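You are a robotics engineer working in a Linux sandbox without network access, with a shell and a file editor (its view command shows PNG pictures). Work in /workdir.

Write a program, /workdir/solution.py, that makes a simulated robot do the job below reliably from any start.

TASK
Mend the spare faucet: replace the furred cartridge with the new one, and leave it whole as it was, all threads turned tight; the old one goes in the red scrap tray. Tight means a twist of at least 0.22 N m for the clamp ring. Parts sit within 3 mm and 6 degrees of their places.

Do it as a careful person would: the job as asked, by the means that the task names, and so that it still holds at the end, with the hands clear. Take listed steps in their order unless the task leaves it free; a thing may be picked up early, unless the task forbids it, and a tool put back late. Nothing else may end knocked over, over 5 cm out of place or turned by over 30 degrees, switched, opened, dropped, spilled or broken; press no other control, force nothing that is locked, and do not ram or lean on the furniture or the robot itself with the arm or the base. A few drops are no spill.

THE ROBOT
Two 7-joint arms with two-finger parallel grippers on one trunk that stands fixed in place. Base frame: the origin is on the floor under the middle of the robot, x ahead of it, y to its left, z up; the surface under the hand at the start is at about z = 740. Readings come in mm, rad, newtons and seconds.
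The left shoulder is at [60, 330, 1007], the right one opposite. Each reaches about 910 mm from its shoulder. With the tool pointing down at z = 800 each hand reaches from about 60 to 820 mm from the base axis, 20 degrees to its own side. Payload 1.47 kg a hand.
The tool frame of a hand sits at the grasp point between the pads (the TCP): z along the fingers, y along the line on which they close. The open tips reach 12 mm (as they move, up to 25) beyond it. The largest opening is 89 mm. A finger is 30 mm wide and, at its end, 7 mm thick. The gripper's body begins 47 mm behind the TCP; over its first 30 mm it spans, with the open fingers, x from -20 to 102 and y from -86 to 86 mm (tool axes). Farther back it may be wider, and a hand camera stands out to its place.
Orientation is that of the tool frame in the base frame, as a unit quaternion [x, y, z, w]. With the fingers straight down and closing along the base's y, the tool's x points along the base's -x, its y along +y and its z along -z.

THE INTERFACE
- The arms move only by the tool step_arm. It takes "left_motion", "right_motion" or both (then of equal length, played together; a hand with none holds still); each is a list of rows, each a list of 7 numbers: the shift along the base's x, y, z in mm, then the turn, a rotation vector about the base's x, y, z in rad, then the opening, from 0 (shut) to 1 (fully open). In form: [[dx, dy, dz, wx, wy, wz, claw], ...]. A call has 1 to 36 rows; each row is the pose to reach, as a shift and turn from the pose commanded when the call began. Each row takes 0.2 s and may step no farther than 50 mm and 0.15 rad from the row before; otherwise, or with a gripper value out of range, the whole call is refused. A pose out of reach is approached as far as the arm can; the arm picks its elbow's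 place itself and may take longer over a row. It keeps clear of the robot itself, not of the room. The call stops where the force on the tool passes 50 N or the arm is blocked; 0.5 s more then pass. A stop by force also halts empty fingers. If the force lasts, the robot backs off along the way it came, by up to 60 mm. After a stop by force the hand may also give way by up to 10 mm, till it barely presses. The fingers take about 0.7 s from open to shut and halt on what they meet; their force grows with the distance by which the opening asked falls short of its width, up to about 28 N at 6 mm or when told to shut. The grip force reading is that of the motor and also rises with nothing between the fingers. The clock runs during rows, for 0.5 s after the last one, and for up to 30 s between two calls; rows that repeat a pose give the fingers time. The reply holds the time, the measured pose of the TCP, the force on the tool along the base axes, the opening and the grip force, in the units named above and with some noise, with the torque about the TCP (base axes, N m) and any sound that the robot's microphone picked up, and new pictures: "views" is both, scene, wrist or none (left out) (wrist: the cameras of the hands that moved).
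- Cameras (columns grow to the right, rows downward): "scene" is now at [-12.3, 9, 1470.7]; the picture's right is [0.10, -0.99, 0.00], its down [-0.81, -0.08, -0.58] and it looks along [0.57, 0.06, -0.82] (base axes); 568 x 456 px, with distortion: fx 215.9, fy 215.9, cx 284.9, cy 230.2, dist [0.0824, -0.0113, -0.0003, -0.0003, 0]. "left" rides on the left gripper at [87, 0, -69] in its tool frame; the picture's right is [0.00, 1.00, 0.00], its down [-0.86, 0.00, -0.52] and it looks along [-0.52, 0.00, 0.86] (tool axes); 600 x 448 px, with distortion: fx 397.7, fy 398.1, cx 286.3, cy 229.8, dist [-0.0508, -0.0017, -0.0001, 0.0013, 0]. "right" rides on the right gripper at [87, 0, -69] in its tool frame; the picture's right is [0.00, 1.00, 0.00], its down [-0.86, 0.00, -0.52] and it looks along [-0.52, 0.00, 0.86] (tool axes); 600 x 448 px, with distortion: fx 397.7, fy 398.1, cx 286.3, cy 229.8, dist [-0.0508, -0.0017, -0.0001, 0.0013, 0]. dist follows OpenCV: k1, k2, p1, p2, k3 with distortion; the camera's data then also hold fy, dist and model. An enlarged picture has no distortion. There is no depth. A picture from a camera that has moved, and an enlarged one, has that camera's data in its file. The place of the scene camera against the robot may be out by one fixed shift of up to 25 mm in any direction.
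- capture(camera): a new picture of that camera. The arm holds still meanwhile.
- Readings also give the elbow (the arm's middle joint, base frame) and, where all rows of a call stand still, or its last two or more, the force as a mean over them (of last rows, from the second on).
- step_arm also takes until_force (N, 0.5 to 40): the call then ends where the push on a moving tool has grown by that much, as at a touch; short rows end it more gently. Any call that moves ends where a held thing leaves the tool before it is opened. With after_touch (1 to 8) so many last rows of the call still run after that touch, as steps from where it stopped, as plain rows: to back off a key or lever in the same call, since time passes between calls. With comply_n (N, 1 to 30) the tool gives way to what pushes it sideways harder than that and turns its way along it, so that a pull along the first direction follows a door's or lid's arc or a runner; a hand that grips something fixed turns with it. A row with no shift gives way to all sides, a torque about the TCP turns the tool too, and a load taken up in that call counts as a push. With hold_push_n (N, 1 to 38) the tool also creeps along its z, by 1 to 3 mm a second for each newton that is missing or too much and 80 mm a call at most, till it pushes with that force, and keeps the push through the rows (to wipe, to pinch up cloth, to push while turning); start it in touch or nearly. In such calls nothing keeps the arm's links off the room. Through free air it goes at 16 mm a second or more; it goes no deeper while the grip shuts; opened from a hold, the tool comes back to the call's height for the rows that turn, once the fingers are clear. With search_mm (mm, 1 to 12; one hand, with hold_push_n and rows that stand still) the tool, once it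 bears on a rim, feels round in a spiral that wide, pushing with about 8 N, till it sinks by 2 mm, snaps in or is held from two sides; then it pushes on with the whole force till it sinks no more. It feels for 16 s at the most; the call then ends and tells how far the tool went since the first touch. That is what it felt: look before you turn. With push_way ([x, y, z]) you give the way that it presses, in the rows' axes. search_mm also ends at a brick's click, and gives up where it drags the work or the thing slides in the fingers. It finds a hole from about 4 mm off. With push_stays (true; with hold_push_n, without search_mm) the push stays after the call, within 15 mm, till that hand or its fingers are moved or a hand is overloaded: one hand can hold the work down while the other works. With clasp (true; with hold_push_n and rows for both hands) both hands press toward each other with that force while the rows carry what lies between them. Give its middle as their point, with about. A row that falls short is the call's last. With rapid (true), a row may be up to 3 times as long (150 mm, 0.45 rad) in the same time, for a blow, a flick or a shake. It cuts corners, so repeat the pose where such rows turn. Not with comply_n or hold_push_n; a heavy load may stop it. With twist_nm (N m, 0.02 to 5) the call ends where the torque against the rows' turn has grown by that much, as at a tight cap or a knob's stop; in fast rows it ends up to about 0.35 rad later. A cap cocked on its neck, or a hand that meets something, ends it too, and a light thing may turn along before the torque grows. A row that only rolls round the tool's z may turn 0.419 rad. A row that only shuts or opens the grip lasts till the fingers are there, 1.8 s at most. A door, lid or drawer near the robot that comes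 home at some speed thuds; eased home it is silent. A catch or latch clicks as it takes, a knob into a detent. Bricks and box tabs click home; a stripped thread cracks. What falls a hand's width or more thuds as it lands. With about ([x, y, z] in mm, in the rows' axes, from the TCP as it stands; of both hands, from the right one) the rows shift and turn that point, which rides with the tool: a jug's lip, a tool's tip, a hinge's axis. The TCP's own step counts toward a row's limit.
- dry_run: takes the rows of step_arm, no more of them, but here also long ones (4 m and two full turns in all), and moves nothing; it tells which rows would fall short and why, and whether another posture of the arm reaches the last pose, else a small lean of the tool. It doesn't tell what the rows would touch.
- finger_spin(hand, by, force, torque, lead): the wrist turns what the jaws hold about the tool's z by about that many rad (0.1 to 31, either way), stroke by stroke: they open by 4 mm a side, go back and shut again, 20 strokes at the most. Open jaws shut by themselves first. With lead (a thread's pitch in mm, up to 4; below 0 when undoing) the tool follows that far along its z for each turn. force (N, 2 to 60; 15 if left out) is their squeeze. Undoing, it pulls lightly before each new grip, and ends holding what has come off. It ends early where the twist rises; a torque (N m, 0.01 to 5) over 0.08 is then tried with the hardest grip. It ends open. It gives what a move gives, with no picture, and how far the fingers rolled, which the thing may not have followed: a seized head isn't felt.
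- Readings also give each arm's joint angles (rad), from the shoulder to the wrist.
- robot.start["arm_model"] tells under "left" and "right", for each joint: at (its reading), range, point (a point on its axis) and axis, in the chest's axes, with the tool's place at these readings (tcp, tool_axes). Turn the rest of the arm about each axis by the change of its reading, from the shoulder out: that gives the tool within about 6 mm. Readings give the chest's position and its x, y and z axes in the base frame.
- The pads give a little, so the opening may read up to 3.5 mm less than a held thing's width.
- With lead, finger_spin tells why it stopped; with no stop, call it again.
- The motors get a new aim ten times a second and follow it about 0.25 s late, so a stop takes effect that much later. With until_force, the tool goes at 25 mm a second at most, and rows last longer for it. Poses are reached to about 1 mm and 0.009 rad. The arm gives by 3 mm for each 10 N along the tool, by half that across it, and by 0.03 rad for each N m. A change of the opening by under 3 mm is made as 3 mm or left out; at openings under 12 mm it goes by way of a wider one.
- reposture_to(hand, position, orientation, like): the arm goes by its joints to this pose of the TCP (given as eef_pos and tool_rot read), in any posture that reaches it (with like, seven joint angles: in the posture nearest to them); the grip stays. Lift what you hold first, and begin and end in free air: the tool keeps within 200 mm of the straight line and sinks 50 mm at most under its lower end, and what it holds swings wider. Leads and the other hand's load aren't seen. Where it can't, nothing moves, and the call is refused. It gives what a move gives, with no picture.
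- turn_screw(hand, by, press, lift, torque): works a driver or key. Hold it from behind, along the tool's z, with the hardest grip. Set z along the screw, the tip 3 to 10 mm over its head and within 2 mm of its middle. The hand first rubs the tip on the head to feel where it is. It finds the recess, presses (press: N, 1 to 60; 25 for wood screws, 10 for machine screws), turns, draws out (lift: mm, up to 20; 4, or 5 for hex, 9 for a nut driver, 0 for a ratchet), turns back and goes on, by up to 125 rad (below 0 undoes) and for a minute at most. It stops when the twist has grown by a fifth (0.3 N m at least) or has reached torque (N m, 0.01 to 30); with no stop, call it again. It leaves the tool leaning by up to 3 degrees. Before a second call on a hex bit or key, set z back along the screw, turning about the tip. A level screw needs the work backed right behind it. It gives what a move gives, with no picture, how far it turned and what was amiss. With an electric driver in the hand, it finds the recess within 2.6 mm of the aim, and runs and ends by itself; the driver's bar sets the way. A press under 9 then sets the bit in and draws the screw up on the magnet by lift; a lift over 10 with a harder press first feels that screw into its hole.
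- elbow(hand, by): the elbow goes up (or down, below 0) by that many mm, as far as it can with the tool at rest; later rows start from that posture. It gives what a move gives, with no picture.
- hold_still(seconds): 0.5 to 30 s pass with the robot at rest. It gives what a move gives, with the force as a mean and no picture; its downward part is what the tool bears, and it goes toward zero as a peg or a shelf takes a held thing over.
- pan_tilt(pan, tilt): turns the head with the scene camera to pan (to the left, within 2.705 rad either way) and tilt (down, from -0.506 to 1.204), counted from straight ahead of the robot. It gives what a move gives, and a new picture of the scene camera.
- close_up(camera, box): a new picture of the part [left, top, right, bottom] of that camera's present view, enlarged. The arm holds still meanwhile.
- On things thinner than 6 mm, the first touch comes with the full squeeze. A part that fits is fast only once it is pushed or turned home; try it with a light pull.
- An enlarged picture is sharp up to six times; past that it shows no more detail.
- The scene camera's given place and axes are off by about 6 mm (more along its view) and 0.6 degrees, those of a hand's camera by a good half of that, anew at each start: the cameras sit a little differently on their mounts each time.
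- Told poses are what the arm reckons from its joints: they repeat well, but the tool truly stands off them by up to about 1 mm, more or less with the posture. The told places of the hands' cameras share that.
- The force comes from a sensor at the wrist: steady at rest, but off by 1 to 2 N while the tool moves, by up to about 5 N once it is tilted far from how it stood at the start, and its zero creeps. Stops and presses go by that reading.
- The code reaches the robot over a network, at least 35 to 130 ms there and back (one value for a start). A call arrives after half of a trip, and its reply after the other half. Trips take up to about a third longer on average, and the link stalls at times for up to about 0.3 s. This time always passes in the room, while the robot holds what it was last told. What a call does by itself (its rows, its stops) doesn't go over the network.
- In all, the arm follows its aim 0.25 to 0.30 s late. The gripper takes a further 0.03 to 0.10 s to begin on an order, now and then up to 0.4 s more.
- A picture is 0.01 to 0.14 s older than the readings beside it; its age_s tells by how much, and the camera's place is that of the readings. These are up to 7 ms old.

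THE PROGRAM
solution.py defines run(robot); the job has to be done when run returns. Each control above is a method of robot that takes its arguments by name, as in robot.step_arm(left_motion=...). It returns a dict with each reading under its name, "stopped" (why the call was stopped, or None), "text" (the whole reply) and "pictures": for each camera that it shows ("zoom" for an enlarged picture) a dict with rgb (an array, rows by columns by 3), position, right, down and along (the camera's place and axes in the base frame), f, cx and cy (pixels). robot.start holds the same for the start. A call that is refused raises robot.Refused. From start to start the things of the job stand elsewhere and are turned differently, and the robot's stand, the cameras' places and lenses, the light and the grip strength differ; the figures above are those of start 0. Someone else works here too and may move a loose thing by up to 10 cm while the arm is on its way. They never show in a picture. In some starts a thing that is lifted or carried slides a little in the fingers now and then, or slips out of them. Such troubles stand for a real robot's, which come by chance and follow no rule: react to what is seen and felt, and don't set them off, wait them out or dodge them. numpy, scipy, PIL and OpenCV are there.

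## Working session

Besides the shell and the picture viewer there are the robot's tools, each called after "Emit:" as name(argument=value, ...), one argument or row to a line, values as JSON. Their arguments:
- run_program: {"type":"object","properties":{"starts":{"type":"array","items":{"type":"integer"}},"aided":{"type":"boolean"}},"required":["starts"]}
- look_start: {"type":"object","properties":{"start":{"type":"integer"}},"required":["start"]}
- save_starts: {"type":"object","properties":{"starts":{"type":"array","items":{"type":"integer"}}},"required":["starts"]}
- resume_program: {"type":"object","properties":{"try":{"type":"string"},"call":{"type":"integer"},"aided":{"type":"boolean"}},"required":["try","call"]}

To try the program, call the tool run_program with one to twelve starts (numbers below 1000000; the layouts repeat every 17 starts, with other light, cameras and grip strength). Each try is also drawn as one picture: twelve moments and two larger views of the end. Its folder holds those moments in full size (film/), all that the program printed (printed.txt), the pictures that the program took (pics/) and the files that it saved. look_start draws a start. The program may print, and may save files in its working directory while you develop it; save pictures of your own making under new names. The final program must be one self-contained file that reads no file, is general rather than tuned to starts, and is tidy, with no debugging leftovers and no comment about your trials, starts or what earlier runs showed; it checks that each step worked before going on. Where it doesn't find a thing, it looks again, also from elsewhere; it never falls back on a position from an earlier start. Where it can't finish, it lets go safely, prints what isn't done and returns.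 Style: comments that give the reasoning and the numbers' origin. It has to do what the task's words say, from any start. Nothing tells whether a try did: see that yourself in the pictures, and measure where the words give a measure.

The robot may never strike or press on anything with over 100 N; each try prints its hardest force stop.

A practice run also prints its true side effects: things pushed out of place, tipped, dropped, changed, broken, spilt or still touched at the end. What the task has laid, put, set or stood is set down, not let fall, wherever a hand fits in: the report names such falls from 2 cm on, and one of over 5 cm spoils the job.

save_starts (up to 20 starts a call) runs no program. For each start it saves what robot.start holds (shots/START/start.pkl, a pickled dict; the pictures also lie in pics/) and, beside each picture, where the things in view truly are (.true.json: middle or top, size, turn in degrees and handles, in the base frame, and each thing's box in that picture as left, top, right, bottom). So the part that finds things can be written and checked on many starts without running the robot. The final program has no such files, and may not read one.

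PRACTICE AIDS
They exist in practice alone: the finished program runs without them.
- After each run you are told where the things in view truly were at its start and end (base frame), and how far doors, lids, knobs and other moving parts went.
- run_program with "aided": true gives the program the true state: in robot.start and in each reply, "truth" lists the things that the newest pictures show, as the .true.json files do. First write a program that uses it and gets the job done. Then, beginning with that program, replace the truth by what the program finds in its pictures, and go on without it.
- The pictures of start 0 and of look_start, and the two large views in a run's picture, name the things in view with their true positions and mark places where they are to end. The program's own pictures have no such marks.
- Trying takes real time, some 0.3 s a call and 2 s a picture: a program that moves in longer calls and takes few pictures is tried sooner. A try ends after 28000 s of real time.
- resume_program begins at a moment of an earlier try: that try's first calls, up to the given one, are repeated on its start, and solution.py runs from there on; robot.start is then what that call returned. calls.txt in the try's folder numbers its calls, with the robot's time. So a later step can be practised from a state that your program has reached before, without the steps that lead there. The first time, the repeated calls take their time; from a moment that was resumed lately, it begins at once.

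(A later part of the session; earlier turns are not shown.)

```bash
cd /workdir; cat src/d_view.py src/e_hand.py
```

```text
# ------------------------------------------------------------------------------------------ vision

SUNK = 8  # mm by which a line may seem to lie behind a known thing and still show, as where a part rests on it


class View:
    """A picture with its camera and its edges."""

    def __init__(self, picture, correction=Pose()):
        self.rgb = np.ascontiguousarray(picture["rgb"])
        self.size = np.array(self.rgb.shape[1::-1])
        self.told = Pose(picture["position"], np.column_stack([picture[k] for k in ("right", "down", "along")]))
        self.camera = self.told @ correction
        self.f = np.array([picture["f"], picture.get("fy", picture["f"])])
        self.centre = np.array([picture["cx"], picture["cy"]])
        self.dist = np.array(picture.get("dist", np.zeros(5)), float)
        self.depth = np.full(self.size[::-1] // 4 + 1, 1e4, np.float32)  # of known things, per 4 x 4 pixels
        smooth = cv2.GaussianBlur(self.rgb.astype(np.float32), (0, 0), 1.0)
        gx, gy = (cv2.Sobel(smooth, cv2.CV_32F, *order, scale=1 / 8) for order in ((1, 0), (0, 1)))
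        # Edge power, and edge direction as a doubled angle, since chrome may be lighter or darker than its ground.
        self.edges = np.dstack([(gx * gx + gy * gy).mean(2), (gx * gx - gy * gy).mean(2), (2 * gx * gy).mean(2)])
        # Most of a picture is smooth, so its median power is that of the grain.
        self.grain = 4 * max(float(np.median(self.edges[..., 0])), 0.1)
        self.fields = {}

    def project(self, points):
        return self.pixels(self.camera.inverse(points))

    def pixels(self, local):
        """Where points that are given in the camera's frame show."""
        xy = local[..., :2] / np.maximum(local[..., 2:], 1)
        if self.dist.any():
            k1, k2, p1, p2, k3 = self.dist.astype(xy.dtype)
            x, y = np.moveaxis(xy.clip(-1.6, 1.6), -1, 0)
            r2 = x * x + y * y
            radial = 1 + r2 * (k1 + r2 * (k2 + r2 * k3))
            xy = np.stack([x * radial + 2 * p1 * x * y + p2 * (r2 + 2 * x * x),
                           y * radial + p1 * (r2 + 2 * y * y) + 2 * p2 * x * y], axis=-1)
        return xy * self.f.astype(xy.dtype) + self.centre.astype(xy.dtype)

    def sample(self, image, points):
        """The values of an image of this view at a 2-D array of points."""
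        return cv2.remap(image, self.project(points).astype(np.float32), None, cv2.INTER_LINEAR)

    def scale(self, point):
        """Pixels per mm at this place."""
        return self.f[0] / max(self.camera.inverse(point)[2], 1)

    def cells(self, points):
        """Which points lie in the picture, with their depth cells and their depths."""
        pixels = self.project(points)
        inside = np.all((pixels > 2) & (pixels < self.size - 3), axis=1)
        return inside, tuple((pixels[inside] / 4).astype(int).T[::-1]), self.camera.inverse(points[inside])[:, 2]

    def hide(self, cloud):
        """Notes a known thing, so that no lines are expected behind it."""
        inside, cells, depths = self.cells(cloud)
        if inside.any():
            depth = np.full_like(self.depth, 1e4)
            np.minimum.at(depth, cells, depths)
            gap = 2 * int(0.3 * self.f[0] / depths.min() + 0.7) + 1  # closes the 2 mm between the points
            self.depth = np.minimum(self.depth, cv2.erode(depth, np.ones((gap, gap), np.uint8)))

    def shows(self, points):
        """The indices of those points that lie in the picture and not behind a known thing."""
        inside, cells, depths = self.cells(points)
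        return np.flatnonzero(inside)[depths < self.depth[cells] + SUNK]

    def trace(self, shape, pose, spacing):
        """The shape's lines that face the camera: points in its own frame, their pixels, and the normals there."""
        points, ways = shape.outline(pose.inverse(self.camera.p), spacing)
        pixels = self.project(pose(points))
        along = self.project(pose(points + 0.1 * ways)) - pixels
        return points, pixels, along[:, ::-1] * (1, -1) / (np.linalg.norm(along, axis=1, keepdims=True) + 1e-9)

    def field(self, blur):
        """Edge directions, all clear edges counting the same, spread over so many pixels; then the depth."""
        blur = max(round(2 * blur), 1) / 2
        if blur not in self.fields:
            power = self.edges[..., :1]
            # Less the power round about, sharp lines are left; soft shadows and reflections drop out.
            sharp = np.maximum(1 - 0.7 * cv2.GaussianBlur(power, (0, 0), 3)[..., None] / (power + 1e-6), 0)
            ways = cv2.GaussianBlur(self.edges[..., 1:] * sharp / (power + self.grain), (0, 0), blur)
            self.fields[blur] = np.dstack([ways, self.depth.repeat(4, 0).repeat(4, 1)[:len(ways), :ways.shape[1]]])
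        return self.fields[blur]

    def match(self, pixels, normals, reach):
        """For each point of a line, the offset in pixels to the best edge within reach, and that edge's clarity."""
        steps = np.arange(-np.ceil(reach) - 1, np.ceil(reach) + 1.1, 0.5)
        spots = (pixels[:, None] + steps[:, None] * normals[:, None]).astype(np.float32)
        power, cos2, sin2 = np.moveaxis(cv2.remap(self.edges, spots, None, cv2.INTER_CUBIC), -1, 0)
        nx, ny = normals.T[..., None]
        across = cos2 * (nx * nx - ny * ny) + sin2 * 2 * nx * ny
        before, here, after, power = across[:, :-2], across[:, 1:-1], across[:, 2:], np.abs(power[:, 1:-1])
        clarity = np.where((here > before) & (here >= after) & (here > 0.6 * power), here / (power + self.grain), 0)
        offset = steps[1:-1] + 0.25 * (before - after) / np.minimum(before - 2 * here + after, -1e-9)
        best = np.argmax(clarity * np.maximum(here, 0) ** 0.15 * np.exp(-(steps[1:-1] / reach) ** 2), axis=1)
        rows = np.arange(len(pixels))
        return offset[rows, best].clip(steps[0], steps[-1]), clarity[rows, best]

    def share_of(self, hue, shape, pose):
        """How much of the shape's picture has this hue, or for None any strong colour."""
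        points = pose(shape.cloud[::7])
        shown = points[self.shows(points)]
        return coloured(self.sample(self.rgb, shown[None]), hue).mean() if len(shown) else 0.0


def coloured(rgb, hue):
    """Where a picture is strongly coloured, within 6 of this hue (of 180), or in any hue for None."""
    h, s, v = np.moveaxis(cv2.cvtColor(rgb, cv2.COLOR_RGB2HSV).astype(int), -1, 0)
    strong = (s > 110) & (v > 25)  # table, plate and chrome stay below this under any light
    return strong if hue is None else strong & (np.abs((h - hue + 90) % 180 - 90) <= 6)


def says(pixels, normals, cell):
    """Each point's direction, as a doubled angle, and its say in the judging of a pose.

    Lines that fall together in a cell of so many pixels count once, and all directions have an
    equal say; else any long straight edge would pass for a slim shape.
    """
    nx, ny = normals.T
    ways = np.c_[nx * nx - ny * ny, 2 * nx * ny]
    single = np.unique(pixels // cell, axis=0, return_index=True)[1]
    say = np.zeros(len(ways))
    say[single] = 1 / (np.maximum(ways[single] @ ways[single].T, 0) ** 4).sum(axis=1).clip(2)
    return ways, say


def scan(view, shape, pose, shifts, pitch):
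    """How well the shape's lines lie on edges for each of these shifts, which are a pitch apart."""
    points, pixels, normals = view.trace(shape, pose, max(1.5, 0.7 * pitch))
    blur = min(0.55 * pitch * view.scale(pose(shape.middle)), 20)
    ways, say = says(pixels, normals, 2 * blur)
    local = np.float32(view.camera.inverse(pose(points[say > 0]))) + np.float32(shifts @ view.camera.R)[:, None]
    found = cv2.remap(view.field(blur), view.pixels(local), None, cv2.INTER_NEAREST if blur > 2 else cv2.INTER_LINEAR)
    weights = np.float32(ways * say[:, None])[say > 0]
    agreement = found[..., 0] * weights[:, 0] + found[..., 1] * weights[:, 1]
    return (agreement * (local[..., 2] < found[..., 2] + SUNK)).sum(axis=1) / np.linalg.norm(say)


@dataclass
class Sighting:
    pose: Pose
    quality: float = 0.0  # the share of the expected lines that lie on an edge
    count: int = 0        # points on those lines

    @property
    def weight(self):
        """Evidence beyond what clutter gives by chance, which is about a fifth of the lines."""
        return (self.quality - 0.2) * np.sqrt(self.count)


def weightiest(sightings):
    return max(sightings, key=lambda sighting: sighting.weight)


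def fit(view, shape, pose, shifts, spins):
    """Pulls the shape's lines onto the edges, moving it only along and about the given axes."""
    shifts, spins = np.reshape(shifts, (-1, 3)), np.reshape(spins, (-1, 3)) / 30  # a unit moves a rim by about 1 mm
    units = np.eye(len(shifts) + len(spins))

    def changed(step):
        return pose.moved(step[:len(shifts)] @ shifts, step[len(shifts):] @ spins, shape.middle)

    for reach in (2.0, 2.0, 1.4, 1.0, 0.7, 0.5):
        lines = view.trace(shape, pose, 1.5)
        shown = view.shows(pose(lines[0]))
        if len(shown) < 30:
            return Sighting(pose)
        points, pixels, normals = (values[shown] for values in lines)
        scale = view.scale(pose(shape.middle))
        offsets, clarity = view.match(pixels, normals, max(reach * scale, 1.5))
        slopes = np.transpose([((view.project(changed(0.1 * unit)(points)) - pixels) * normals).sum(1) for unit in units])
        slopes, misses, step = 10 * slopes / scale, offsets / scale, np.zeros(len(units))
        for _ in range(6):  # least squares that gives up on points which don't agree with the rest
            trust = clarity / (1 + ((misses - slopes @ step) / (0.4 * reach)) ** 2) ** 2
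            step = np.linalg.solve(slopes.T * trust @ slopes + 0.2 * units, slopes.T * trust @ misses)
        pose = changed(step)
    on_edge = np.exp(-((misses - slopes @ step) / max(0.35, 0.8 / scale)) ** 4)
    say = says(pixels, normals, scale)[1]
    return Sighting(pose, float(np.average(clarity * on_edge, weights=say)), np.count_nonzero(say))


def peaks(view, shape, poses, shifts, pitch, count):
    """The best few of these poses and shifts, no two of them in the same place."""
    scores = np.array([scan(view, shape, pose, shifts, pitch) for pose in poses])
    found = []
    while len(found) < count and scores.max(initial=0) > 0:
        which, where = np.unravel_index(scores.argmax(), scores.shape)
        found.append(poses[which].moved(shifts[where]))
        scores[:, np.linalg.norm(shifts - shifts[where], axis=1) < 2.5 * pitch] = 0
    return found


def settle(view, shape, poses, side, depth, spins):
    """Turns the best of some rough poses into a sighting.

    They may be out by so much across and along the view; with no depth given, they keep their height.
    """
    sight = poses[0](shape.middle) - view.camera.p
    frame = turn(swing(-Z, sight / np.linalg.norm(sight))) if depth else AXES
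    for pitch, side, depth in ((2.0, side, depth), (0.8, 2.4, min(depth, 6))):
        across = spread(-side, side, pitch)
        shifts = grid(across, across, spread(-depth, depth, 3 * pitch)) @ frame.T
        if not shape.round:
            poses = [pose.moved(spin=a * pitch / shape.radius * Z, about=shape.middle)
                     for pose in poses for a in (-2, 0, 2)]
        poses = peaks(view, shape, poses, shifts, pitch, 1) or poses[:1]
    return fit(view, shape, poses[0], AXES if depth else (X, Y), spins)


def camera_correction(views, poses, height):
    """How the camera truly sits against its told place, from one thing seen from several sides.

    The thing stands still at a known height, so the right correction is the one under which all
    sightings agree. Returns the correction and the misfit that is left, in mm.
    """
    seen = [view.camera.inverse @ pose for view, pose in zip(views, poses)]

    def misfit(guess):
        placed = [view.told @ Pose(guess[:3], turn(guess[3:])) @ pose for view, pose in zip(views, seen)]
        spots = np.array([pose.p for pose in placed])
        yaws = np.array([wrap(pose.yaw - placed[0].yaw) for pose in placed])
        # Scaled by what to expect: 0.4 mm and 0.3 degrees of a sighting, 3 mm and 0.3 degrees of the mount.
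        return np.r_[(spots - (*spots.mean(axis=0)[:2], height)).ravel() / 0.4, (yaws - yaws.mean()) / (0.3 * DEG),
                     guess[:3] / 3, guess[3:] / (0.3 * DEG)]

    best = least_squares(misfit, np.zeros(6), x_scale=[1] * 3 + [0.005] * 3)
    return Pose(best.x[:3], turn(best.x[3:])), 0.4 * np.sqrt(np.mean(best.fun[:3 * len(views)] ** 2))



# ------------------------------------------------------------------------------------------ things

ON_FOOT, ON_TOP, ON_SIDE = AXES, turn(np.pi * X), turn(np.pi / 2 * Y)
# On its side, the lever's arm slopes down from the 19 mm hub to its 9 mm half width in 85 mm: by 7 degrees.
LEVER_RESTS = (ON_FOOT, ON_TOP) + tuple(turn(7 * DEG * Y) @ turn(side * np.pi / 2 * X) for side in (-1, 1))
RED, BRASS, BLUE = 2, 16, 112  # hues, of 180


@dataclass(eq=False)
class Thing:
    name: str
    shape: Shape
    hue: int = None          # None for grey things and chrome
    rests: tuple = (ON_FOOT,)  # the ways in which it can lie on a table
    pose: Pose = None        # where it was last seen, if it should still be there
    spot: np.ndarray = None  # where to begin a search for it

    @property
    def focus(self):
        """The middle, in its own frame, and the radius of what a close look has to show."""
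        return self.shape.middle, self.shape.radius + 12

    def resting(self, R, spot):
        """Its pose with these axes, its middle over a spot and its lowest point on it."""
        return Pose(spot - (*(R @ self.shape.middle)[:2], (self.shape.cloud @ R[2]).min()), R)

    def turned(self, pose, pitch):
        """A pose in all the ways that it can face, with its far end going round in steps of about a pitch."""
        if self.shape.round and abs(pose.R[2, 2]) > 0.99:
            return [pose]
        return [pose.moved(spin=angle * Z, about=self.shape.middle)
                for angle in spread(0, 2 * np.pi, 1.3 * pitch / self.shape.radius)[1:]]

    def headings(self, hand):
        """Two to look along, as from one side it may be hidden or melt into its ground."""
        return [hand.usual, -hand.usual]

    def lookalikes(self, pose):
        """Other poses that may be taken for this one."""
        return []

    def has_colour(self, view, pose):
        # Over half of a coloured thing's picture has its hue; chrome mirrors a little of the colours round it.
        share = view.share_of(self.hue, self.shape, pose)
        return share < 0.3 if self.hue is None else share > 0.25

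    def is_in(self, view, sighting):
        """True sightings weigh from 4 up, chance ones seldom over 2.5."""
        return sighting.weight > 3.2 and self.has_colour(view, sighting.pose)


class Faucet(Thing):
    """The body with those parts that are known to be home."""

    def build(self, parts):
        self.parts, self.shape = list(parts), BODY
        for part in parts:
            self.shape = self.shape.topped(part.shape, part.seat)
            part.pose = None

    @property
    def focus(self):
        return (self.shape.cloud[:, 2].max() - 20) * Z, 55

    def has_colour(self, view, pose):
        return True

    def seats(self, part):
        """Whether a part is down on its seat, be it fastened or not."""
        off = self.pose.moved(part.seat * Z).inverse @ part.pose
        return apart(off.p, (0, 0)) < 5 and abs(off.p[2]) < part.proud + 3 and off.tilt < 10 * DEG


@dataclass(eq=False)
class Part(Thing):
    taker: str = "right"  # the hand that brings it to where it is to end
    width: float = 0     # between the fingers, in the grasp by which it is mounted
    tips: float = 2      # height of the finger tips over its foot in that grasp
    handles: list = ()   # where else it can be held; the first of them leaves room for that grasp
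    seat: float = 0      # height of its foot over the faucet's, when it is home
    proud: float = 0     # how far over that it comes to rest before it is fastened
    pitch: float = 0     # of its thread, if it has one
    press: float = None  # the opening at which the finger tips press it home, if it snaps on

    def grasp(self, heading=0.0):
        """The tool's pose in the part's frame for the grasp by which it is mounted."""
        return Pose((self.tips + tip_reach(self.width)) * Z, facing(heading))

    def aim(self, R):
        """The best heading for taking it, if it matters: the camera has to be out of the way of what follows."""
        if self.shape.round:
            return bearing(R[:, 2]) if abs(R[2, 2]) < 0.75 else None
        return bearing(R[:, 0] if R[2, 2] > 0.75 else -R[:, 0])

    def headings(self, hand):
        if self.shape.round or abs(self.pose.R[2, 2]) > 0.75:
            return super().headings(hand)
        ways = [bearing(side * self.pose.R[:, 2]) for side in (-1, 1)]  # on its side, the lever shows best face on
        return [heading for heading in ways if hand.strain(facing(heading)) < 2.65]

    def lookalikes(self, pose):
        """The lever's hub looks much the same whichever way the arm points; its slope is set by how it rests."""
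        swivelled = [] if self.shape.round else [pose @ Pose(R=turn(angle * Z)) for angle in spread(12, 348, 3) * DEG]
        return [other for other in swivelled if abs(other.R[2, 0] - pose.R[2, 0]) < 0.1]

    def levelled(self, R):
        """These axes tipped into the nearest way of resting."""
        ups = [rest[2] for rest in self.rests]
        if self.shape.round:
            ups = [np.hypot(*up[:2]) * level(bearing(R[2])) + up[2] * Z for up in ups]
        return turn(swing(R @ max(ups, key=lambda up: up @ R[2]), Z)) @ R

    def tipped(self, pose, most, step):
        """A pose with those that lean from it by up to so many degrees."""
        leans = spread(-most, most, step)
        return [pose.moved(spin=spin * DEG, about=self.shape.middle)
                for spin in grid(leans, leans, [0]) if np.linalg.norm(spin) <= 1.15 * most]

    def grasps(self, usual):
        """Tool poses that take it as it lies, each with the width between the fingers and a cost."""
        cloud, aim = self.pose(self.shape.cloud), self.aim(self.pose.R)
        # The tips go well past a handle, which leaves some hold if the part slides; the fingers are 71 mm long.
        deepest = max(cloud[:, 2].min() + 1, cloud[:, 2].max() - 65)
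        points = [((x, y, max(z - 12, deepest)), 200 if k else 100)
                  for k, (x, y, z) in enumerate(self.pose(self.handles))]
        if self.pose.R[2, 2] > 0.75:
            points.append((self.pose(self.tips * Z), 0))
        for (point, cost), off in product(points, spread(-180, 180, 15 if aim is None else 90)[1:] * DEG):
            upright = Pose(point, facing(off + (usual if aim is None else aim)))
            x, y, z = upright.inverse(cloud).T
            between = y[(np.abs(x) < 15) & (z < 0)]
            width, crosswise = np.ptp(between), aim is not None and abs(np.sin(off)) > 0.5
            for lean in spread(-36, 36, 18) * DEG if width < 89 - 10 else ():
                # A leaning finger dips a corner, 15 mm from its middle.
                tips = upright @ Pose((0, between.min() + width / 2, -15 * abs(np.sin(lean))), turn(lean * Y))
                yield tips @ Pose(-tip_reach(width) * Z), width, cost + 150 * crosswise + 15 * abs(off) + 220 * abs(lean)


# ------------------------------------------------------------------------------------------- hands

POSTURE = [0.0, -0.65, -0.3, 2.2, -0.2, 1.55, -1.8]  # of an arm at home, with the elbow up


class Link:
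    """The robot, with its latest readings."""

    def __init__(self, robot):
        self.robot, self.now = robot, robot.start
        self.snapped = False

    def __call__(self, control, **arguments):
        try:
            reply = getattr(self.robot, control)(**arguments)
        except self.robot.Refused as refusal:
            raise Setback(f"the robot refused: {refusal}") from refusal
        if "left_eef_pos" in reply:
            self.now = reply
        self.snapped |= any(line.startswith("heard") and "snap" in line for line in reply["text"].splitlines())
        return reply


class Hand:
    def __init__(self, link, side):
        self.link, self.side = link, side
        self.sign = 1 if side == "left" else -1
        self.shoulder = np.add(link.now["chest position"], link.now["arm_model"][side]["point"][0])
        self.usual = self.sign * np.pi / 2  # a heading with the wrist well within its range
        self.home = Pose(self.shoulder + (270, self.sign * 150, 75), facing(self.usual))  # out of the head's view
        self.claw, self.spare = 1.0, 0  # the opening asked for, and by how much there is room to open from a grip
        self.part, self.held = None, None  # what it holds, and that part's pose in the tool frame
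        self.lens = View(link.now["pictures"][side])
        self.mount = self.pose.inverse @ self.lens.camera
        self.correction = Pose()
        self.doubt = 10.0  # mm by which the camera's told place may be out, until it is calibrated

    def reading(self, name):
        return self.link.now[f"{self.side}_{name}"]

    @property
    def pose(self):
        return Pose(self.reading("eef_pos"), Rotation.from_quat(self.reading("tool_rot")).as_matrix())

    @property
    def opening(self):
        return self.reading("gripper_width")

    @property
    def wrist(self):
        return self.reading("joint angles")[6]

    @property
    def heading(self):
        """Counted through whole turns: the last joint reads about -2.5 rad at heading 0."""
        rough = self.sign * (self.wrist + 2.5)
        return rough + wrap(attitude(self.pose.R)[0] - rough)

    def easiest(self, R):
        """The heading with the last joint in the middle of its range; it is 1 rad more with the fingers level."""
        return self.sign * (2.5 + max(self.sign * -attitude(R)[1][0], 0) / (np.pi / 2))

    def wound(self, R):
        """The heading of these tool axes as the wrist would take it: within half a turn of the easiest."""
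        return self.easiest(R) + wrap(attitude(R)[0] - self.easiest(R))

    def strain(self, R):
        return abs(self.wound(R) - self.easiest(R))

    def overreach(self, point, fingers=-Z):
        """How far out of reach a point is. The wrist is 247 behind the TCP and 76 aside; the arm is 648 long."""
        arm = point - 247 * fingers - self.shoulder
        return apart(arm, (0, 0)) - 76 - np.sqrt(np.maximum(635 ** 2 - arm[..., 2] ** 2, 0))

    def reaches(self, pose):
        """The last joint's range is 3.05 rad either way; the rest of it is left for the arm's own posture."""
        return self.overreach(pose.p, pose.R[:, 2]) < 0 and self.strain(pose.R) < 2.65

    def drawn_in(self, pose):
        """A pose, moved toward the shoulder at its height if it is out of reach."""
        return pose.moved(-max(self.overreach(pose.p, pose.R[:, 2]), 0) * level(bearing(pose.p - self.shoulder)))

    def cloud(self, *openings):
        """Points of the hand in the tool frame, with the fingers at each of these openings."""
        return np.vstack([finger_cloud(round(opening))[::3] for opening in openings] + [PALM])

    def path(self, goal, step):
        """Poses on the straight way to the goal, as far as in reach, with the wrist going round the way it can."""
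        start = self.pose
        first, first_tip, last, tip = self.heading, attitude(start.R)[1], self.wound(goal.R), attitude(goal.R)[1]
        angle = abs(last - first) + np.linalg.norm(tip - first_tip)
        count = int(max(np.linalg.norm(goal.p - start.p) / step, angle / 0.14)) + 1  # a row may turn by 0.15
        return [self.drawn_in(Pose(start.p + s * (goal.p - start.p),
                                   turn(first_tip + s * (tip - first_tip)) @ facing(first + s * (last - first))))
                for s in np.arange(1, count + 1) / count]

    def play(self, steps, **options):
        """Runs rows of shift and turn. Tells whether one of the options' stops ended them."""
        rows = [[*map(float, step), self.claw] for step in steps]
        stopped = self.link("step_arm", **{self.side + "_motion": rows}, **options)["stopped"] or ""
        if self.part and ("left the tool" in stopped or self.opening < 2):
            part, self.part = self.part, None
            part.spot = (self.pose @ self.held)(part.shape.middle)
            raise Setback(f"the {part.name} slipped out of the fingers")
        if stopped and not options:
            raise Setback(f"the {self.side} hand was stopped: {stopped}")
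        return bool(stopped)

    def move(self, goal, step=40, **options):
        """Goes straight to a pose, in rows of so many mm. Tells whether one of the options' stops ended it."""
        for _ in range(8):
            start, poses = self.pose, self.path(goal, step)
            count = 20 if abs(self.wound(goal.R) - self.heading) > 1.5 else 36  # under half a turn a call
            if self.play([np.r_[pose.p - start.p, Rotation.from_matrix(pose.R @ start.R.T).as_rotvec()]
                          for pose in poses[:count]], **options):
                return True
            # Rows count from the pose last asked for, which lies deeper after pressing: what is left is made up for.
            if len(poses) <= count and np.linalg.norm(self.pose.p - poses[-1].p) < 3:
                return False
        raise Setback(f"the {self.side} arm falls short")

    def feel(self, goal):
        """Goes to a pose until something is touched. A stop takes 0.25 s, which at 10 mm/s adds about 8 N."""
        return self.move(goal, 2, until_force=3.5)

    def back_off(self):
        self.move(self.pose @ Pose(-60 * Z), 5, until_force=20)

    def straighten(self):
        """Over many moves the elbow drifts outward, toward a posture in which the first joint runs out."""
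        if abs(self.reading("joint angles")[2] - POSTURE[2]) > 0.35:
            self.link("reposture_to", hand=self.side, position=self.reading("eef_pos"),
                      orientation=self.reading("tool_rot"), like=POSTURE)

    def spin(self, angle, rise=0.0, step=0.4, **options):
        """Rolls about the upright, anticlockwise from above."""
        count = int(abs(angle) / step) + 1
        return self.play([(0, 0, rise * s, 0, 0, angle * s) for s in np.arange(1, count + 1) / count], **options)

    def open(self, opening):
        self.part, self.claw = None, float(min(opening / 89, 1))
        self.play(np.zeros((2, 6)))

    def grip(self, width):
        self.claw = 0.0
        self.play(np.zeros((3, 6)))
        if not max(width - 6, 2) < self.opening < width + 3:  # the pads give by up to 3.5 mm
            raise Setback(f"the fingers shut to {self.opening:.0f} mm instead of {width:.0f}")

    def look(self, point, radius):
        """An enlarged picture of a ball round this point."""
        self.lens.camera = self.pose @ self.mount
        half = max(radius * self.lens.scale(point), 38) * np.array([4 / 3, 1])  # sharp up to six times
        half = np.minimum(half, self.lens.size / 2)
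        centre = self.lens.project(point).clip(half, self.lens.size - half)
        box = [int(round(edge)) for edge in (*(centre - half), *(centre + half))]
        return View(self.link("close_up", camera=self.side, box=box)["pictures"]["zoom"], self.correction)
```

```bash
cd /workdir; cat src/f_bench.py src/g_work.py
```

```text
# ------------------------------------------------------------------------------------------- table

CELL = 2  # mm
CELLS = grid(np.arange(150, 1050, CELL), np.arange(-800, 800, CELL), [0]).reshape(450, 800, 3)  # all within reach


def cells_of(points):
    index = ((points[..., :2] - CELLS[0, 0, :2]) / CELL + 0.5).astype(int).clip(0, np.subtract(CELLS.shape[:2], 1))
    return index[..., 0], index[..., 1]


def room(mask):
    """For each cell of a mask, the distance to the nearest one outside it."""
    return CELL * cv2.distanceTransform(mask.astype(np.uint8), cv2.DIST_L2, 5).clip(0, 1e4)


def patches(mask):
    """The connected parts of a mask, the largest first."""
    count, labels, stats, _ = cv2.connectedComponentsWithStats(mask.astype(np.uint8))
    return [labels == k for k in sorted(range(1, count), key=lambda k: -stats[k, cv2.CC_STAT_AREA])[:8]]


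class Bench:
    """The table from above, as the scene camera shows it."""

    def __init__(self, link):
        self.link = link
        self.level = 740.0        # roughly, until it has been touched
        self.shift = np.zeros(3)  # by which things appear displaced in the scene camera
        self.first = None         # the picture that later ones are compared with
        self.free = self.table = np.zeros(CELLS.shape[:2], bool)

    def look(self, anchor=None):
        """Takes a new picture. On an anchor, a thing that a hand has just seen, the camera's error is measured."""
        self.view = View(self.link("pan_tilt", pan=0.0, tilt=0.95)["pictures"]["scene"])
        if anchor:
            across = spread(-48, 48, 3)  # 25 mm of fixed shift, and the mount's play seen from 0.9 m
            for seen in peaks(self.view, anchor.shape, [anchor.pose], grid(across, across, [0]), 3, 1):
                self.shift, self.first = seen.p - anchor.pose.p, None
        self.rgb = self.view.sample(self.view.rgb, CELLS + self.level * Z + self.shift)
        self.first = self.rgb if self.first is None else self.first
        self.chart()

    def chart(self):
        """The free top is made of large areas without edges, and the table is their hull."""
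        shade = np.log(cv2.GaussianBlur(self.rgb.astype(np.float32), (0, 0), 2) + 15)
        slope = np.hypot(*np.gradient(shade, CELL, axis=(0, 1))).max(axis=2)
        # The limit is a step of 9 % under that blur. Areas are larger than a tray and don't connect through chinks.
        areas = [area for area in patches(room(slope < 0.009) > 14) if area.sum() * CELL ** 2 > 200 ** 2]
        if not areas:
            raise Setback("no table is in sight")
        ahead = apart(CELLS, (600, 0)) < 400
        tone = np.median(shade[max(areas, key=lambda area: area[ahead].sum())])
        self.free = room(~np.any([area for area in areas if abs(np.median(shade[area]) - tone) < 0.4], axis=0)) < 20
        hull = cv2.convexHull(cv2.findNonZero(self.free.astype(np.uint8)))
        self.table = cv2.fillConvexPoly(np.zeros(self.free.shape, np.uint8), hull, 1) > 0

    def places(self, mask, step):
        """Points of the table top within a mask, about a step apart."""
        every = slice(None, None, round(step / CELL))
        return CELLS[every, every][(mask & self.table)[every, every]] + self.level * Z

    def poses_of(self, shape, yaws):
        """Where a large thing may stand, the likeliest place first."""
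        middle = np.array([650, 0, self.level])
        shifts = self.places(room(self.free) < 20, 8) + self.shift - middle
        near = grid(spread(-8, 8, 2), spread(-8, 8, 2), [0])
        rough = peaks(self.view, shape, [Pose(middle, turn(yaw * Z)) for yaw in yaws], shifts, 8, 4)
        rough.sort(key=lambda pose: -scan(self.view, shape, pose, near, 2.5).max())
        return [pose.moved(-self.shift) for pose in rough]

    def hints(self, thing):
        """Where the picture suggests a thing: the faucet by its lines, others by their colour or by a change."""
        if isinstance(thing, Faucet):
            return [pose.p for pose in self.poses_of(thing.shape, spread(-np.pi, np.pi, 4 * DEG))]
        change = cv2.GaussianBlur(cv2.absdiff(self.rgb, self.first).max(axis=2), (0, 0), 3)
        mask = change > 0.15 * np.median(self.rgb[self.free]) if thing.hue is None else coloured(self.rgb, thing.hue)
        return [CELLS[patch].mean(axis=0) + self.level * Z for patch in patches(room(mask & self.table) > 4)]


# ---------------------------------------------------------------------------------------- handling

CLEAR = 20    # mm kept round and under a travelling hand and its part
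SPARE = 22    # by which the fingers open wider than a part
LIFTED = 205  # height of the TCP over the table at which an empty hand clears the whole faucet


def headroom(cloud, pose, relief):
    points = pose(cloud)
    return (points[:, 2] - relief[cells_of(points)]).min()


class Handler:
    """Finds, takes, carries and sets down things on the table round the faucet."""

    def __init__(self, robot):
        self.link = Link(robot)
        self.left, self.right = self.hands = Hand(self.link, "left"), Hand(self.link, "right")
        self.bench = Bench(self.link)
        self.faucet = Faucet("faucet", BODY)
        self.leaflet = Thing("leaflet", LEAFLET)
        self.things = [self.faucet, self.leaflet]
        self.setbacks = 0  # in the present step
        self.random = np.random.default_rng(0)

    def whim(self, count=None):
        """A random cost, so that after a setback the same choice isn't made again."""
        return self.random.uniform(0, 40 * self.setbacks, count)

    def other(self, hand):
        return self.right if hand is self.left else self.left

    # ---- moving

    def relief(self, margin, without=None, clutter=0):
        """Heights of the known things, grown by a margin; other things on the table count as so high."""
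        heights = np.where(self.bench.free, 0, clutter).astype(np.float32) + np.float32(self.bench.level)
        for thing in self.things:
            if thing.pose and thing is not without:
                points = thing.pose(thing.shape.cloud)
                np.maximum.at(heights, cells_of(points), points[:, 2])
        return cv2.dilate(heights, cv2.getStructuringElement(cv2.MORPH_ELLIPSE, (2 * (margin // CELL) + 1,) * 2))

    def travel(self, hand, goal):
        """Up, across and down to a pose, or to as low over it as is clear. Parts are carried low."""
        if goal is not hand.home:
            self.go_home(self.other(hand))
        relief, cloud = self.relief(CLEAR, clutter=30), hand.cloud(hand.opening)  # the trays are at most 30 high
        if hand.part:
            cloud = np.vstack([cloud, hand.held(hand.part.shape.cloud)])

        def lowest(pose):
            return pose.p[2] + CLEAR - headroom(cloud, pose, relief)

        start = hand.pose
        cruise = max(map(lowest, [start] + hand.path(goal, 15)))
        if not hand.part and apart(start.p, goal.p) > 60:  # the faucet may not stand where it was seen
            cruise = max(cruise, self.bench.level + LIFTED)
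        over, end = (goal.at_height(max(goal.p[2], z)) for z in (cruise, lowest(goal)))
        if start.p[2] < cruise - 2:
            hand.move(start.at_height(cruise), 10 if hand.part else 25)
        hand.move(over, 22 if hand.part else 40)
        if end.p[2] < over.p[2] - 2:
            if not hand.part:
                hand.move(end, 25)
            elif hand.move(end, 5, until_force=5):
                raise Setback(f"something is in the way under the {hand.part.name}")

    def go_home(self, *hands):
        for hand in hands:
            if apart(hand.pose.p, hand.home.p) > 20:
                self.travel(hand, hand.home)
                hand.straighten()

    def hover(self, hand, pose):
        """Brings an open hand, or one with a part, as near to a pose as it can, to look from there."""
        if not hand.part and hand.claw < 1:
            self.travel(hand, hand.pose)
            hand.open(89)
        self.travel(hand, hand.drawn_in(pose))

    def view_table(self, anchor=None):
        self.go_home(*self.hands)
        self.bench.look(anchor)
        poses = self.bench.poses_of(LEAFLET, spread(-40, 40, 2.5) * DEG)  # it faces the reader
        self.leaflet.pose = poses[0] if poses else None

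    # ---- finding

    def look(self, hand, thing, point, radius):
        """A picture for finding a thing in, with all else that is known to be there noted."""
        view = hand.look(point, radius)
        poses = {other: other.pose for other in self.things}
        for each in self.hands:
            view.hide(each.pose(finger_cloud(round(each.opening))))
            if each.part:
                poses[each.part] = each.pose @ each.held
        for other, pose in poses.items():
            if pose and other is not thing:
                view.hide(pose(other.shape.cloud))
        return view

    def sight(self, view, thing, pose, side, depth, lean=0):
        """Measures a thing from a rough pose, which may be out by so much across and along the view, and in lean."""
        shape, ground = thing.shape, self.bench.level
        if not isinstance(thing, Part):
            return settle(view, shape, [pose], side, depth, Z)
        middle, R = pose(shape.middle), thing.levelled(pose.R)
        flat, ray = Pose(middle - R @ shape.middle, R), middle - view.camera.p
        height = flat(shape.cloud)[:, 2].min() - ground
        # Most often a part lies flat, and on the table. The less a fit is free, the less reflections can mislead it.
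        fits = [(0, settle(view, shape, thing.tipped(pose, lean, 8), side, depth, AXES)),
                (1, settle(view, shape, [flat], side, depth, Z))]
        if height < 25:
            fits.append((1.5, settle(view, shape, [flat.moved(-ray * height / ray[2])], side + 2, 0, Z)))
        return max(((favour + seen.weight - max(ground - 2 - seen.pose(shape.cloud)[:, 2].min(), 0), seen)
                    for favour, seen in fits), key=lambda judged: judged[0])[1]

    def may_lie(self, hand, thing, pose):
        """Nothing lies in the table, in another thing, or behind the leaflet, whose print can suggest anything."""
        points = pose(thing.shape.cloud[::5])
        x, y, _ = self.leaflet.pose.inverse(pose(thing.shape.middle)) if self.leaflet.pose else -X
        sunk = sum(other.shape.contains(other.pose.inverse(points)).mean()
                   for other in self.things if other.pose and other is not thing)
        return points[:, 2].min() > self.bench.level - 20 - hand.doubt and sunk < 0.25 and (x < -10 or abs(y) > 220)

    def nearer(self, hand, point):
        """This hand, unless it can't reach down to a point and the other is free to do better."""
        other = self.other(hand)
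        low = np.r_[point[:2], self.bench.level + 100]
        return other if not hand.part and hand.overreach(low) > max(other.overreach(low), 0) else hand

    def confirm(self, thing, hand):
        """Measures a thing from close by. Tells whether it is at rest about where it was expected."""
        hand = self.nearer(hand, thing.pose.p)
        focus, radius = thing.focus
        for heading in thing.headings(hand):
            point = np.r_[thing.pose(focus)[:2], thing.pose(thing.shape.cloud)[:, 2].max() + max(60, 0.85 * radius)]
            # The camera stands behind the TCP and looks forward: from 35 mm farther on it sees under a held part.
            self.hover(hand, Pose(point + 35 * bool(hand.part) * level(heading), facing(heading)))
            for _ in range(4):  # until it is seen twice in the same place
                before, thing.spot = thing.pose, thing.pose(thing.shape.middle)
                view = self.look(hand, thing, before(focus), radius + hand.doubt)
                poses = [before] + peaks(view, thing.shape, thing.lookalikes(before), disc(8, 2), 2, 1)
                sighting = weightiest(self.sight(view, thing, pose, 8 + hand.doubt, 6 + hand.doubt) for pose in poses)
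                if not thing.is_in(view, sighting) or not self.may_lie(hand, thing, sighting.pose):
                    break
                thing.pose = sighting.pose
                if np.linalg.norm(thing.pose(focus) - before(focus)) < max(3, radius / 20):
                    return True
        thing.pose = None
        return False

    def guesses(self, view, thing, spot):
        """Rough poses of a thing within 130 mm of a spot: the best for each way of lying, and on the faucet."""
        shape, pitch = thing.shape, max(4, thing.shape.radius / 18)
        leaning = [turn(angle * DEG * Y) for angle in (30, 60, 120, 150)] if shape.round else []  # against something
        for rest in [*thing.rests, *leaning]:
            poses = thing.turned(thing.resting(rest, spot), pitch)
            found = peaks(view, shape, poses, disc(130, pitch), pitch, 20)
            yield from [pose for pose in found if thing.has_colour(view, pose)][:3 if shape.round else 6]
        if isinstance(thing, Part) and apart(spot, self.faucet.pose.p) < 130:
            seat = self.faucet.pose.moved(thing.seat * Z)
            heights = spread(0, self.faucet.shape.cloud[:, 2].max() + 4 - thing.seat, 4)
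            yield from peaks(view, shape, [seat, *thing.lookalikes(seat)], disc(6, 3, heights), 3, 3)
            if shape.round:  # it may hang askew on the stem or stick in the bore's mouth
                yield from peaks(view, shape, thing.tipped(seat, 60, 12), disc(27, 3, heights), 3, 6)

    def search(self, thing, hand, spot, quarters):
        """Looks round a spot, facing so many quarter turns outward, and then at the likeliest places enlarged."""
        hand = self.nearer(hand, spot)
        spot, heading = np.r_[spot[:2], self.bench.level], quarters * hand.usual
        # From this height the middle of the picture lies 75 mm ahead of the TCP, and the fingers hide its far corners.
        height = LIFTED + 80 * isinstance(thing, Faucet)
        self.hover(hand, Pose(spot + height * Z - 25 * level(heading), facing(heading)))
        shape, wide = thing.shape, self.look(hand, thing, spot, 300)
        rough = [self.sight(wide, thing, pose, 4, 14) for pose in self.guesses(wide, thing, spot)]
        rough = [sighting.pose for sighting in sorted(rough, key=lambda s: -s.weight)
                 if sighting.weight > 0.5 and self.may_lie(hand, thing, sighting.pose)]
        for _ in range(3):
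            if not rough:
                break
            place = rough[0](shape.middle)
            view = self.look(hand, thing, place, shape.radius + 25)
            best = weightiest(self.sight(view, thing, pose, 4, 12, lean=16)
                              for pose in rough if apart(pose(shape.middle), place) < 30)
            if thing.is_in(view, best) and self.may_lie(hand, thing, best.pose):
                thing.pose = best.pose
                return True
            rough = [pose for pose in rough if apart(pose(shape.middle), place) >= 30]
        return False

    def lookouts(self, thing):
        """Spots and headings to search at: where it was, where the scene camera points, then all the table."""
        if thing.spot is not None:
            yield from product([thing.spot], (1, -1))
            if not any(hand.part for hand in self.hands):
                self.view_table()
        for spot in self.bench.hints(thing)[:4]:
            if not any(other.pose and apart(other.pose(other.shape.middle), spot) < 25 for other in self.things):
                yield from product([spot], (1, 2))
        in_reach = np.any([hand.overreach(CELLS + self.bench.level * Z) < 0 for hand in self.hands], axis=0)
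        spots = self.bench.places(in_reach, 150)
        last = spots.mean(axis=0) if thing.spot is None else thing.spot
        for spot in sorted(spots, key=lambda spot: apart(spot, last)):
            yield spot, (-1, 2, 1)[self.setbacks % 3]

    def find(self, thing, hand):
        """Makes sure where a thing is, with this hand if it reaches."""
        if thing.pose and self.confirm(thing, hand):
            return
        if isinstance(thing, Part):  # it may have fallen on the faucet, or have been moved with it
            self.find(self.faucet, self.right)
        for spot, quarters in self.lookouts(thing):
            if self.search(thing, hand, spot, quarters) and self.confirm(thing, hand):
                return
        raise Setback(f"the {thing.name} is nowhere to be seen")

    def measure(self, hand, onlooker=None):
        """Finds how the part sits in the fingers, where it may have slid and tipped. Tells whether it was seen."""
        part, tool = hand.part, hand.pose
        pose = tool @ hand.held
        view = self.look(onlooker or hand, part, pose(part.shape.middle), part.shape.radius + 20)
        pads = hand.held.inverse(15 * Z)
        poses = [pose.moved(spin=tool.R @ (0, tip, roll), about=pads) for tip in spread(-24, 24, 4) * DEG
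                 for roll in ([0] if part.shape.round else spread(-9, 9, 3) * DEG)]
        shifts = grid(spread(-12, 12, 2), (-1, 1), spread(-6, 34, 2)) @ tool.R.T
        guesses = [pose] + peaks(view, part.shape, poses, shifts, 2, 5)
        best = weightiest(settle(view, part.shape, [guess], 2, 3, AXES) for guess in guesses)
        seen = part.is_in(view, best) and best.count > 2.5 * part.shape.radius  # else the fingers hide its bulk
        if seen:
            hand.held = tool.inverse @ best.pose
        return seen

    # ---- taking and setting down

    def grip(self, hand, part):
        """Shuts the fingers on a part that has just been found, by the best grasp that there is room for."""
        relief, choices = self.relief(3, without=part), []
        for pose, width, cost in part.grasps(hand.usual):
            for spare in (SPARE, SPARE / 2) if hand.reaches(pose) else ():
                lack = max(2 - headroom(hand.cloud(width + SPARE / 2, width + spare), pose, relief), 0)
                if lack < 5:
                    choices.append((cost + 15 * lack - 4 * spare + self.whim(), pose.moved(lack * Z), width, spare))
        if not choices:
            raise Setback(f"there is no room for the fingers at the {part.name}")
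        choices.sort(key=lambda choice: choice[0])
        if hand is self.right and part.pose.tilt > np.pi / 4:  # the left hand will have to get at it too
            choices = [(cost, pose, width, spare) for cost, pose, width, spare in choices[:30]
                       if any(self.meetings(part, pose.inverse @ part.pose, width))] or choices
        _, pose, width, hand.spare = choices[0]
        self.travel(hand, pose)
        hand.open(width + hand.spare)
        if hand.feel(pose):  # a low rim beside the part still leaves enough of it between the fingers
            if hand.pose.p[2] > pose.p[2] + 8:
                raise Setback(f"the fingers met something on the way to the {part.name}")
            hand.move(hand.pose.moved(3 * Z))
        hand.grip(width)

    def lift(self, hand, part):
        """Lifts a gripped part straight up; the snaps let go at about 10 N."""
        hand.part, hand.held = part, hand.pose.inverse @ part.pose
        pose, part.pose = part.pose, None
        if hand.move(hand.pose.moved(20 * Z), 4, until_force=25):
            hand.part, part.pose = None, pose
            raise Setback(f"the {part.name} doesn't come up")

    def free_spot(self, hand, R):
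        """Where to park the held part with these axes: near the faucet, far from the edge, with room to take it."""
        bench, part, relief = self.bench, hand.part, self.relief(CELL) - self.bench.level
        spots, resting = bench.places(bench.free, 10), part.resting(R, np.zeros(3))
        under, middles = cells_of(spots[:, None] + resting(part.shape.cloud[::50])), cells_of(spots)
        # Open fingers take up 35 mm beside a part, of which the free top leaves out 10. From 25 mm over the
        # TCP on, the hand sweeps 125 mm round it. Each need has 10 mm added, as a slight lack costs little.
        lacks = [45 - room(relief < 1)[under].min(axis=1), 35 - room(bench.free)[under].min(axis=1),
                 135 - room(relief < (resting @ hand.held.inverse).p[2] + 25)[middles]]
        lacks += [each.overreach(spots + LIFTED * Z) + 20 for each in self.hands if each.side in (hand.side, part.taker)]
        lacks += [(180 - room(bench.table)[middles]) / 5]  # a part that slips out may roll that far, but seldom does
        costs = 0.6 * (np.maximum(lacks, 0) ** 2).sum(axis=0) + 0.4 * apart(spots, self.faucet.spot)
        return spots[np.argmin(costs + self.whim(len(spots)))]

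    def axes_to_rest(self, hand, aim):
        """The held part's axes in the nearest way of resting, turned to that aim if it has one."""
        R = hand.part.levelled(facing(hand.usual) @ hand.held.R)
        return R if hand.part.aim(R) is None else turn((aim - hand.part.aim(R)) * Z) @ R

    def bring(self, hand, place):
        """Carries the part over place(), the pose it is to have, and measures it there.

        Returns the tool's pose for that place, and whether the part was seen in the fingers.
        """
        self.travel(hand, place() @ hand.held.inverse)
        seen = self.measure(hand)
        goal = place() @ hand.held.inverse
        self.travel(hand, goal)
        return goal, seen

    def release(self, hand):
        part = hand.part
        part.pose = hand.pose @ hand.held
        hand.open(hand.opening + hand.spare)
        hand.move(hand.pose.moved(30 * Z), 10)

    def set_down(self, hand, spot=None):
        """Sets the part down on a spot, or on a free one, turned so that the right hand can take it again."""
        part, aim = hand.part, self.right.usual
        spot = self.free_spot(hand, self.axes_to_rest(hand, aim)) if spot is None else spot
        goal, seen = self.bring(hand, lambda: part.resting(self.axes_to_rest(hand, aim), spot))
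        if not hand.feel(goal.moved(-15 * Z)) or hand.pose.p[2] > goal.p[2] + (5 if seen else 25):
            raise Setback(f"the {part.name} didn't touch down where it should")
        self.release(hand)

    def meetings(self, part, held, width):
        """Ways to pass on a part that the right hand holds so: a cost, that hand's pose, and the left one's grasp."""
        giver, taker = self.right, self.left
        # Both arms reach this with the fingers level, over the faucet's top and away from the table's edge.
        place = (np.clip(self.faucet.spot[0] - 70, 450, 550), 40, self.bench.level + 285)
        around = cKDTree(held.inverse(giver.cloud(width, width + SPARE)))
        for heading in spread(0, 2 * np.pi, 15 * DEG) if part.shape.round else (0, np.pi):
            grasp = part.grasp(heading)
            gap = around.query(grasp(taker.cloud(part.width, part.width + SPARE)), distance_upper_bound=10)[0].min()
            for roll in spread(0, 2 * np.pi, 15 * DEG) if gap > 3 else ():
                taking = Pose(place, turn(-np.pi / 2 * X) @ facing(roll))
                offer = taking @ Pose(R=grasp.R.T) @ held.inverse
                strain = max(giver.strain(offer.R), taker.strain(taking.R))
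                if strain < 2.8 and offer.R[:, 2] @ (0, 1, -1) > 0.85:  # the right hand points left or down
                    yield max(strain, 2) - 0.05 * min(gap, 10) + self.whim() / 200, offer, grasp

    def hand_over(self):
        """Passes the right hand's part to the left, which takes it as if it stood upright, if there is a way."""
        giver, taker, part = self.right, self.left, self.right.part
        self.travel(giver, giver.pose)
        self.measure(giver)
        plans = list(self.meetings(part, giver.held, giver.opening))
        if not plans:
            return False
        _, offer, grasp = min(plans, key=lambda plan: plan[0])
        self.travel(giver, offer)
        self.measure(giver)
        taker.spare = SPARE
        taker.open(part.width + SPARE)
        taker.move(giver.pose @ giver.held @ grasp @ Pose(-70 * Z), 30)
        self.measure(giver, onlooker=taker)
        goal = giver.pose @ giver.held @ grasp
        taker.move(goal @ Pose(-60 * Z), 10)
        if taker.feel(goal):
            raise Setback(f"the left hand met something on the way to the {part.name}")
        taker.grip(part.width)
        held = taker.pose.inverse @ giver.pose @ giver.held
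        giver.open(giver.opening + SPARE)
        taker.part, taker.held = part, held
        giver.back_off()
        return True

    def regroup(self):
        """After a setback: frees the hands, parks what they hold, and looks at the table afresh."""
        for hand in sorted(self.hands, key=lambda hand: bool(hand.part)):
            if not hand.part and hand.claw == 0:
                hand.open(hand.opening + SPARE / 2)
            if apart(hand.pose.p, hand.home.p) > 20:
                hand.back_off()
            if hand.part:
                self.bench.free &= apart(CELLS, hand.pose.p) > 40  # something unknown may have been put there
                self.set_down(hand)
        self.view_table()
```

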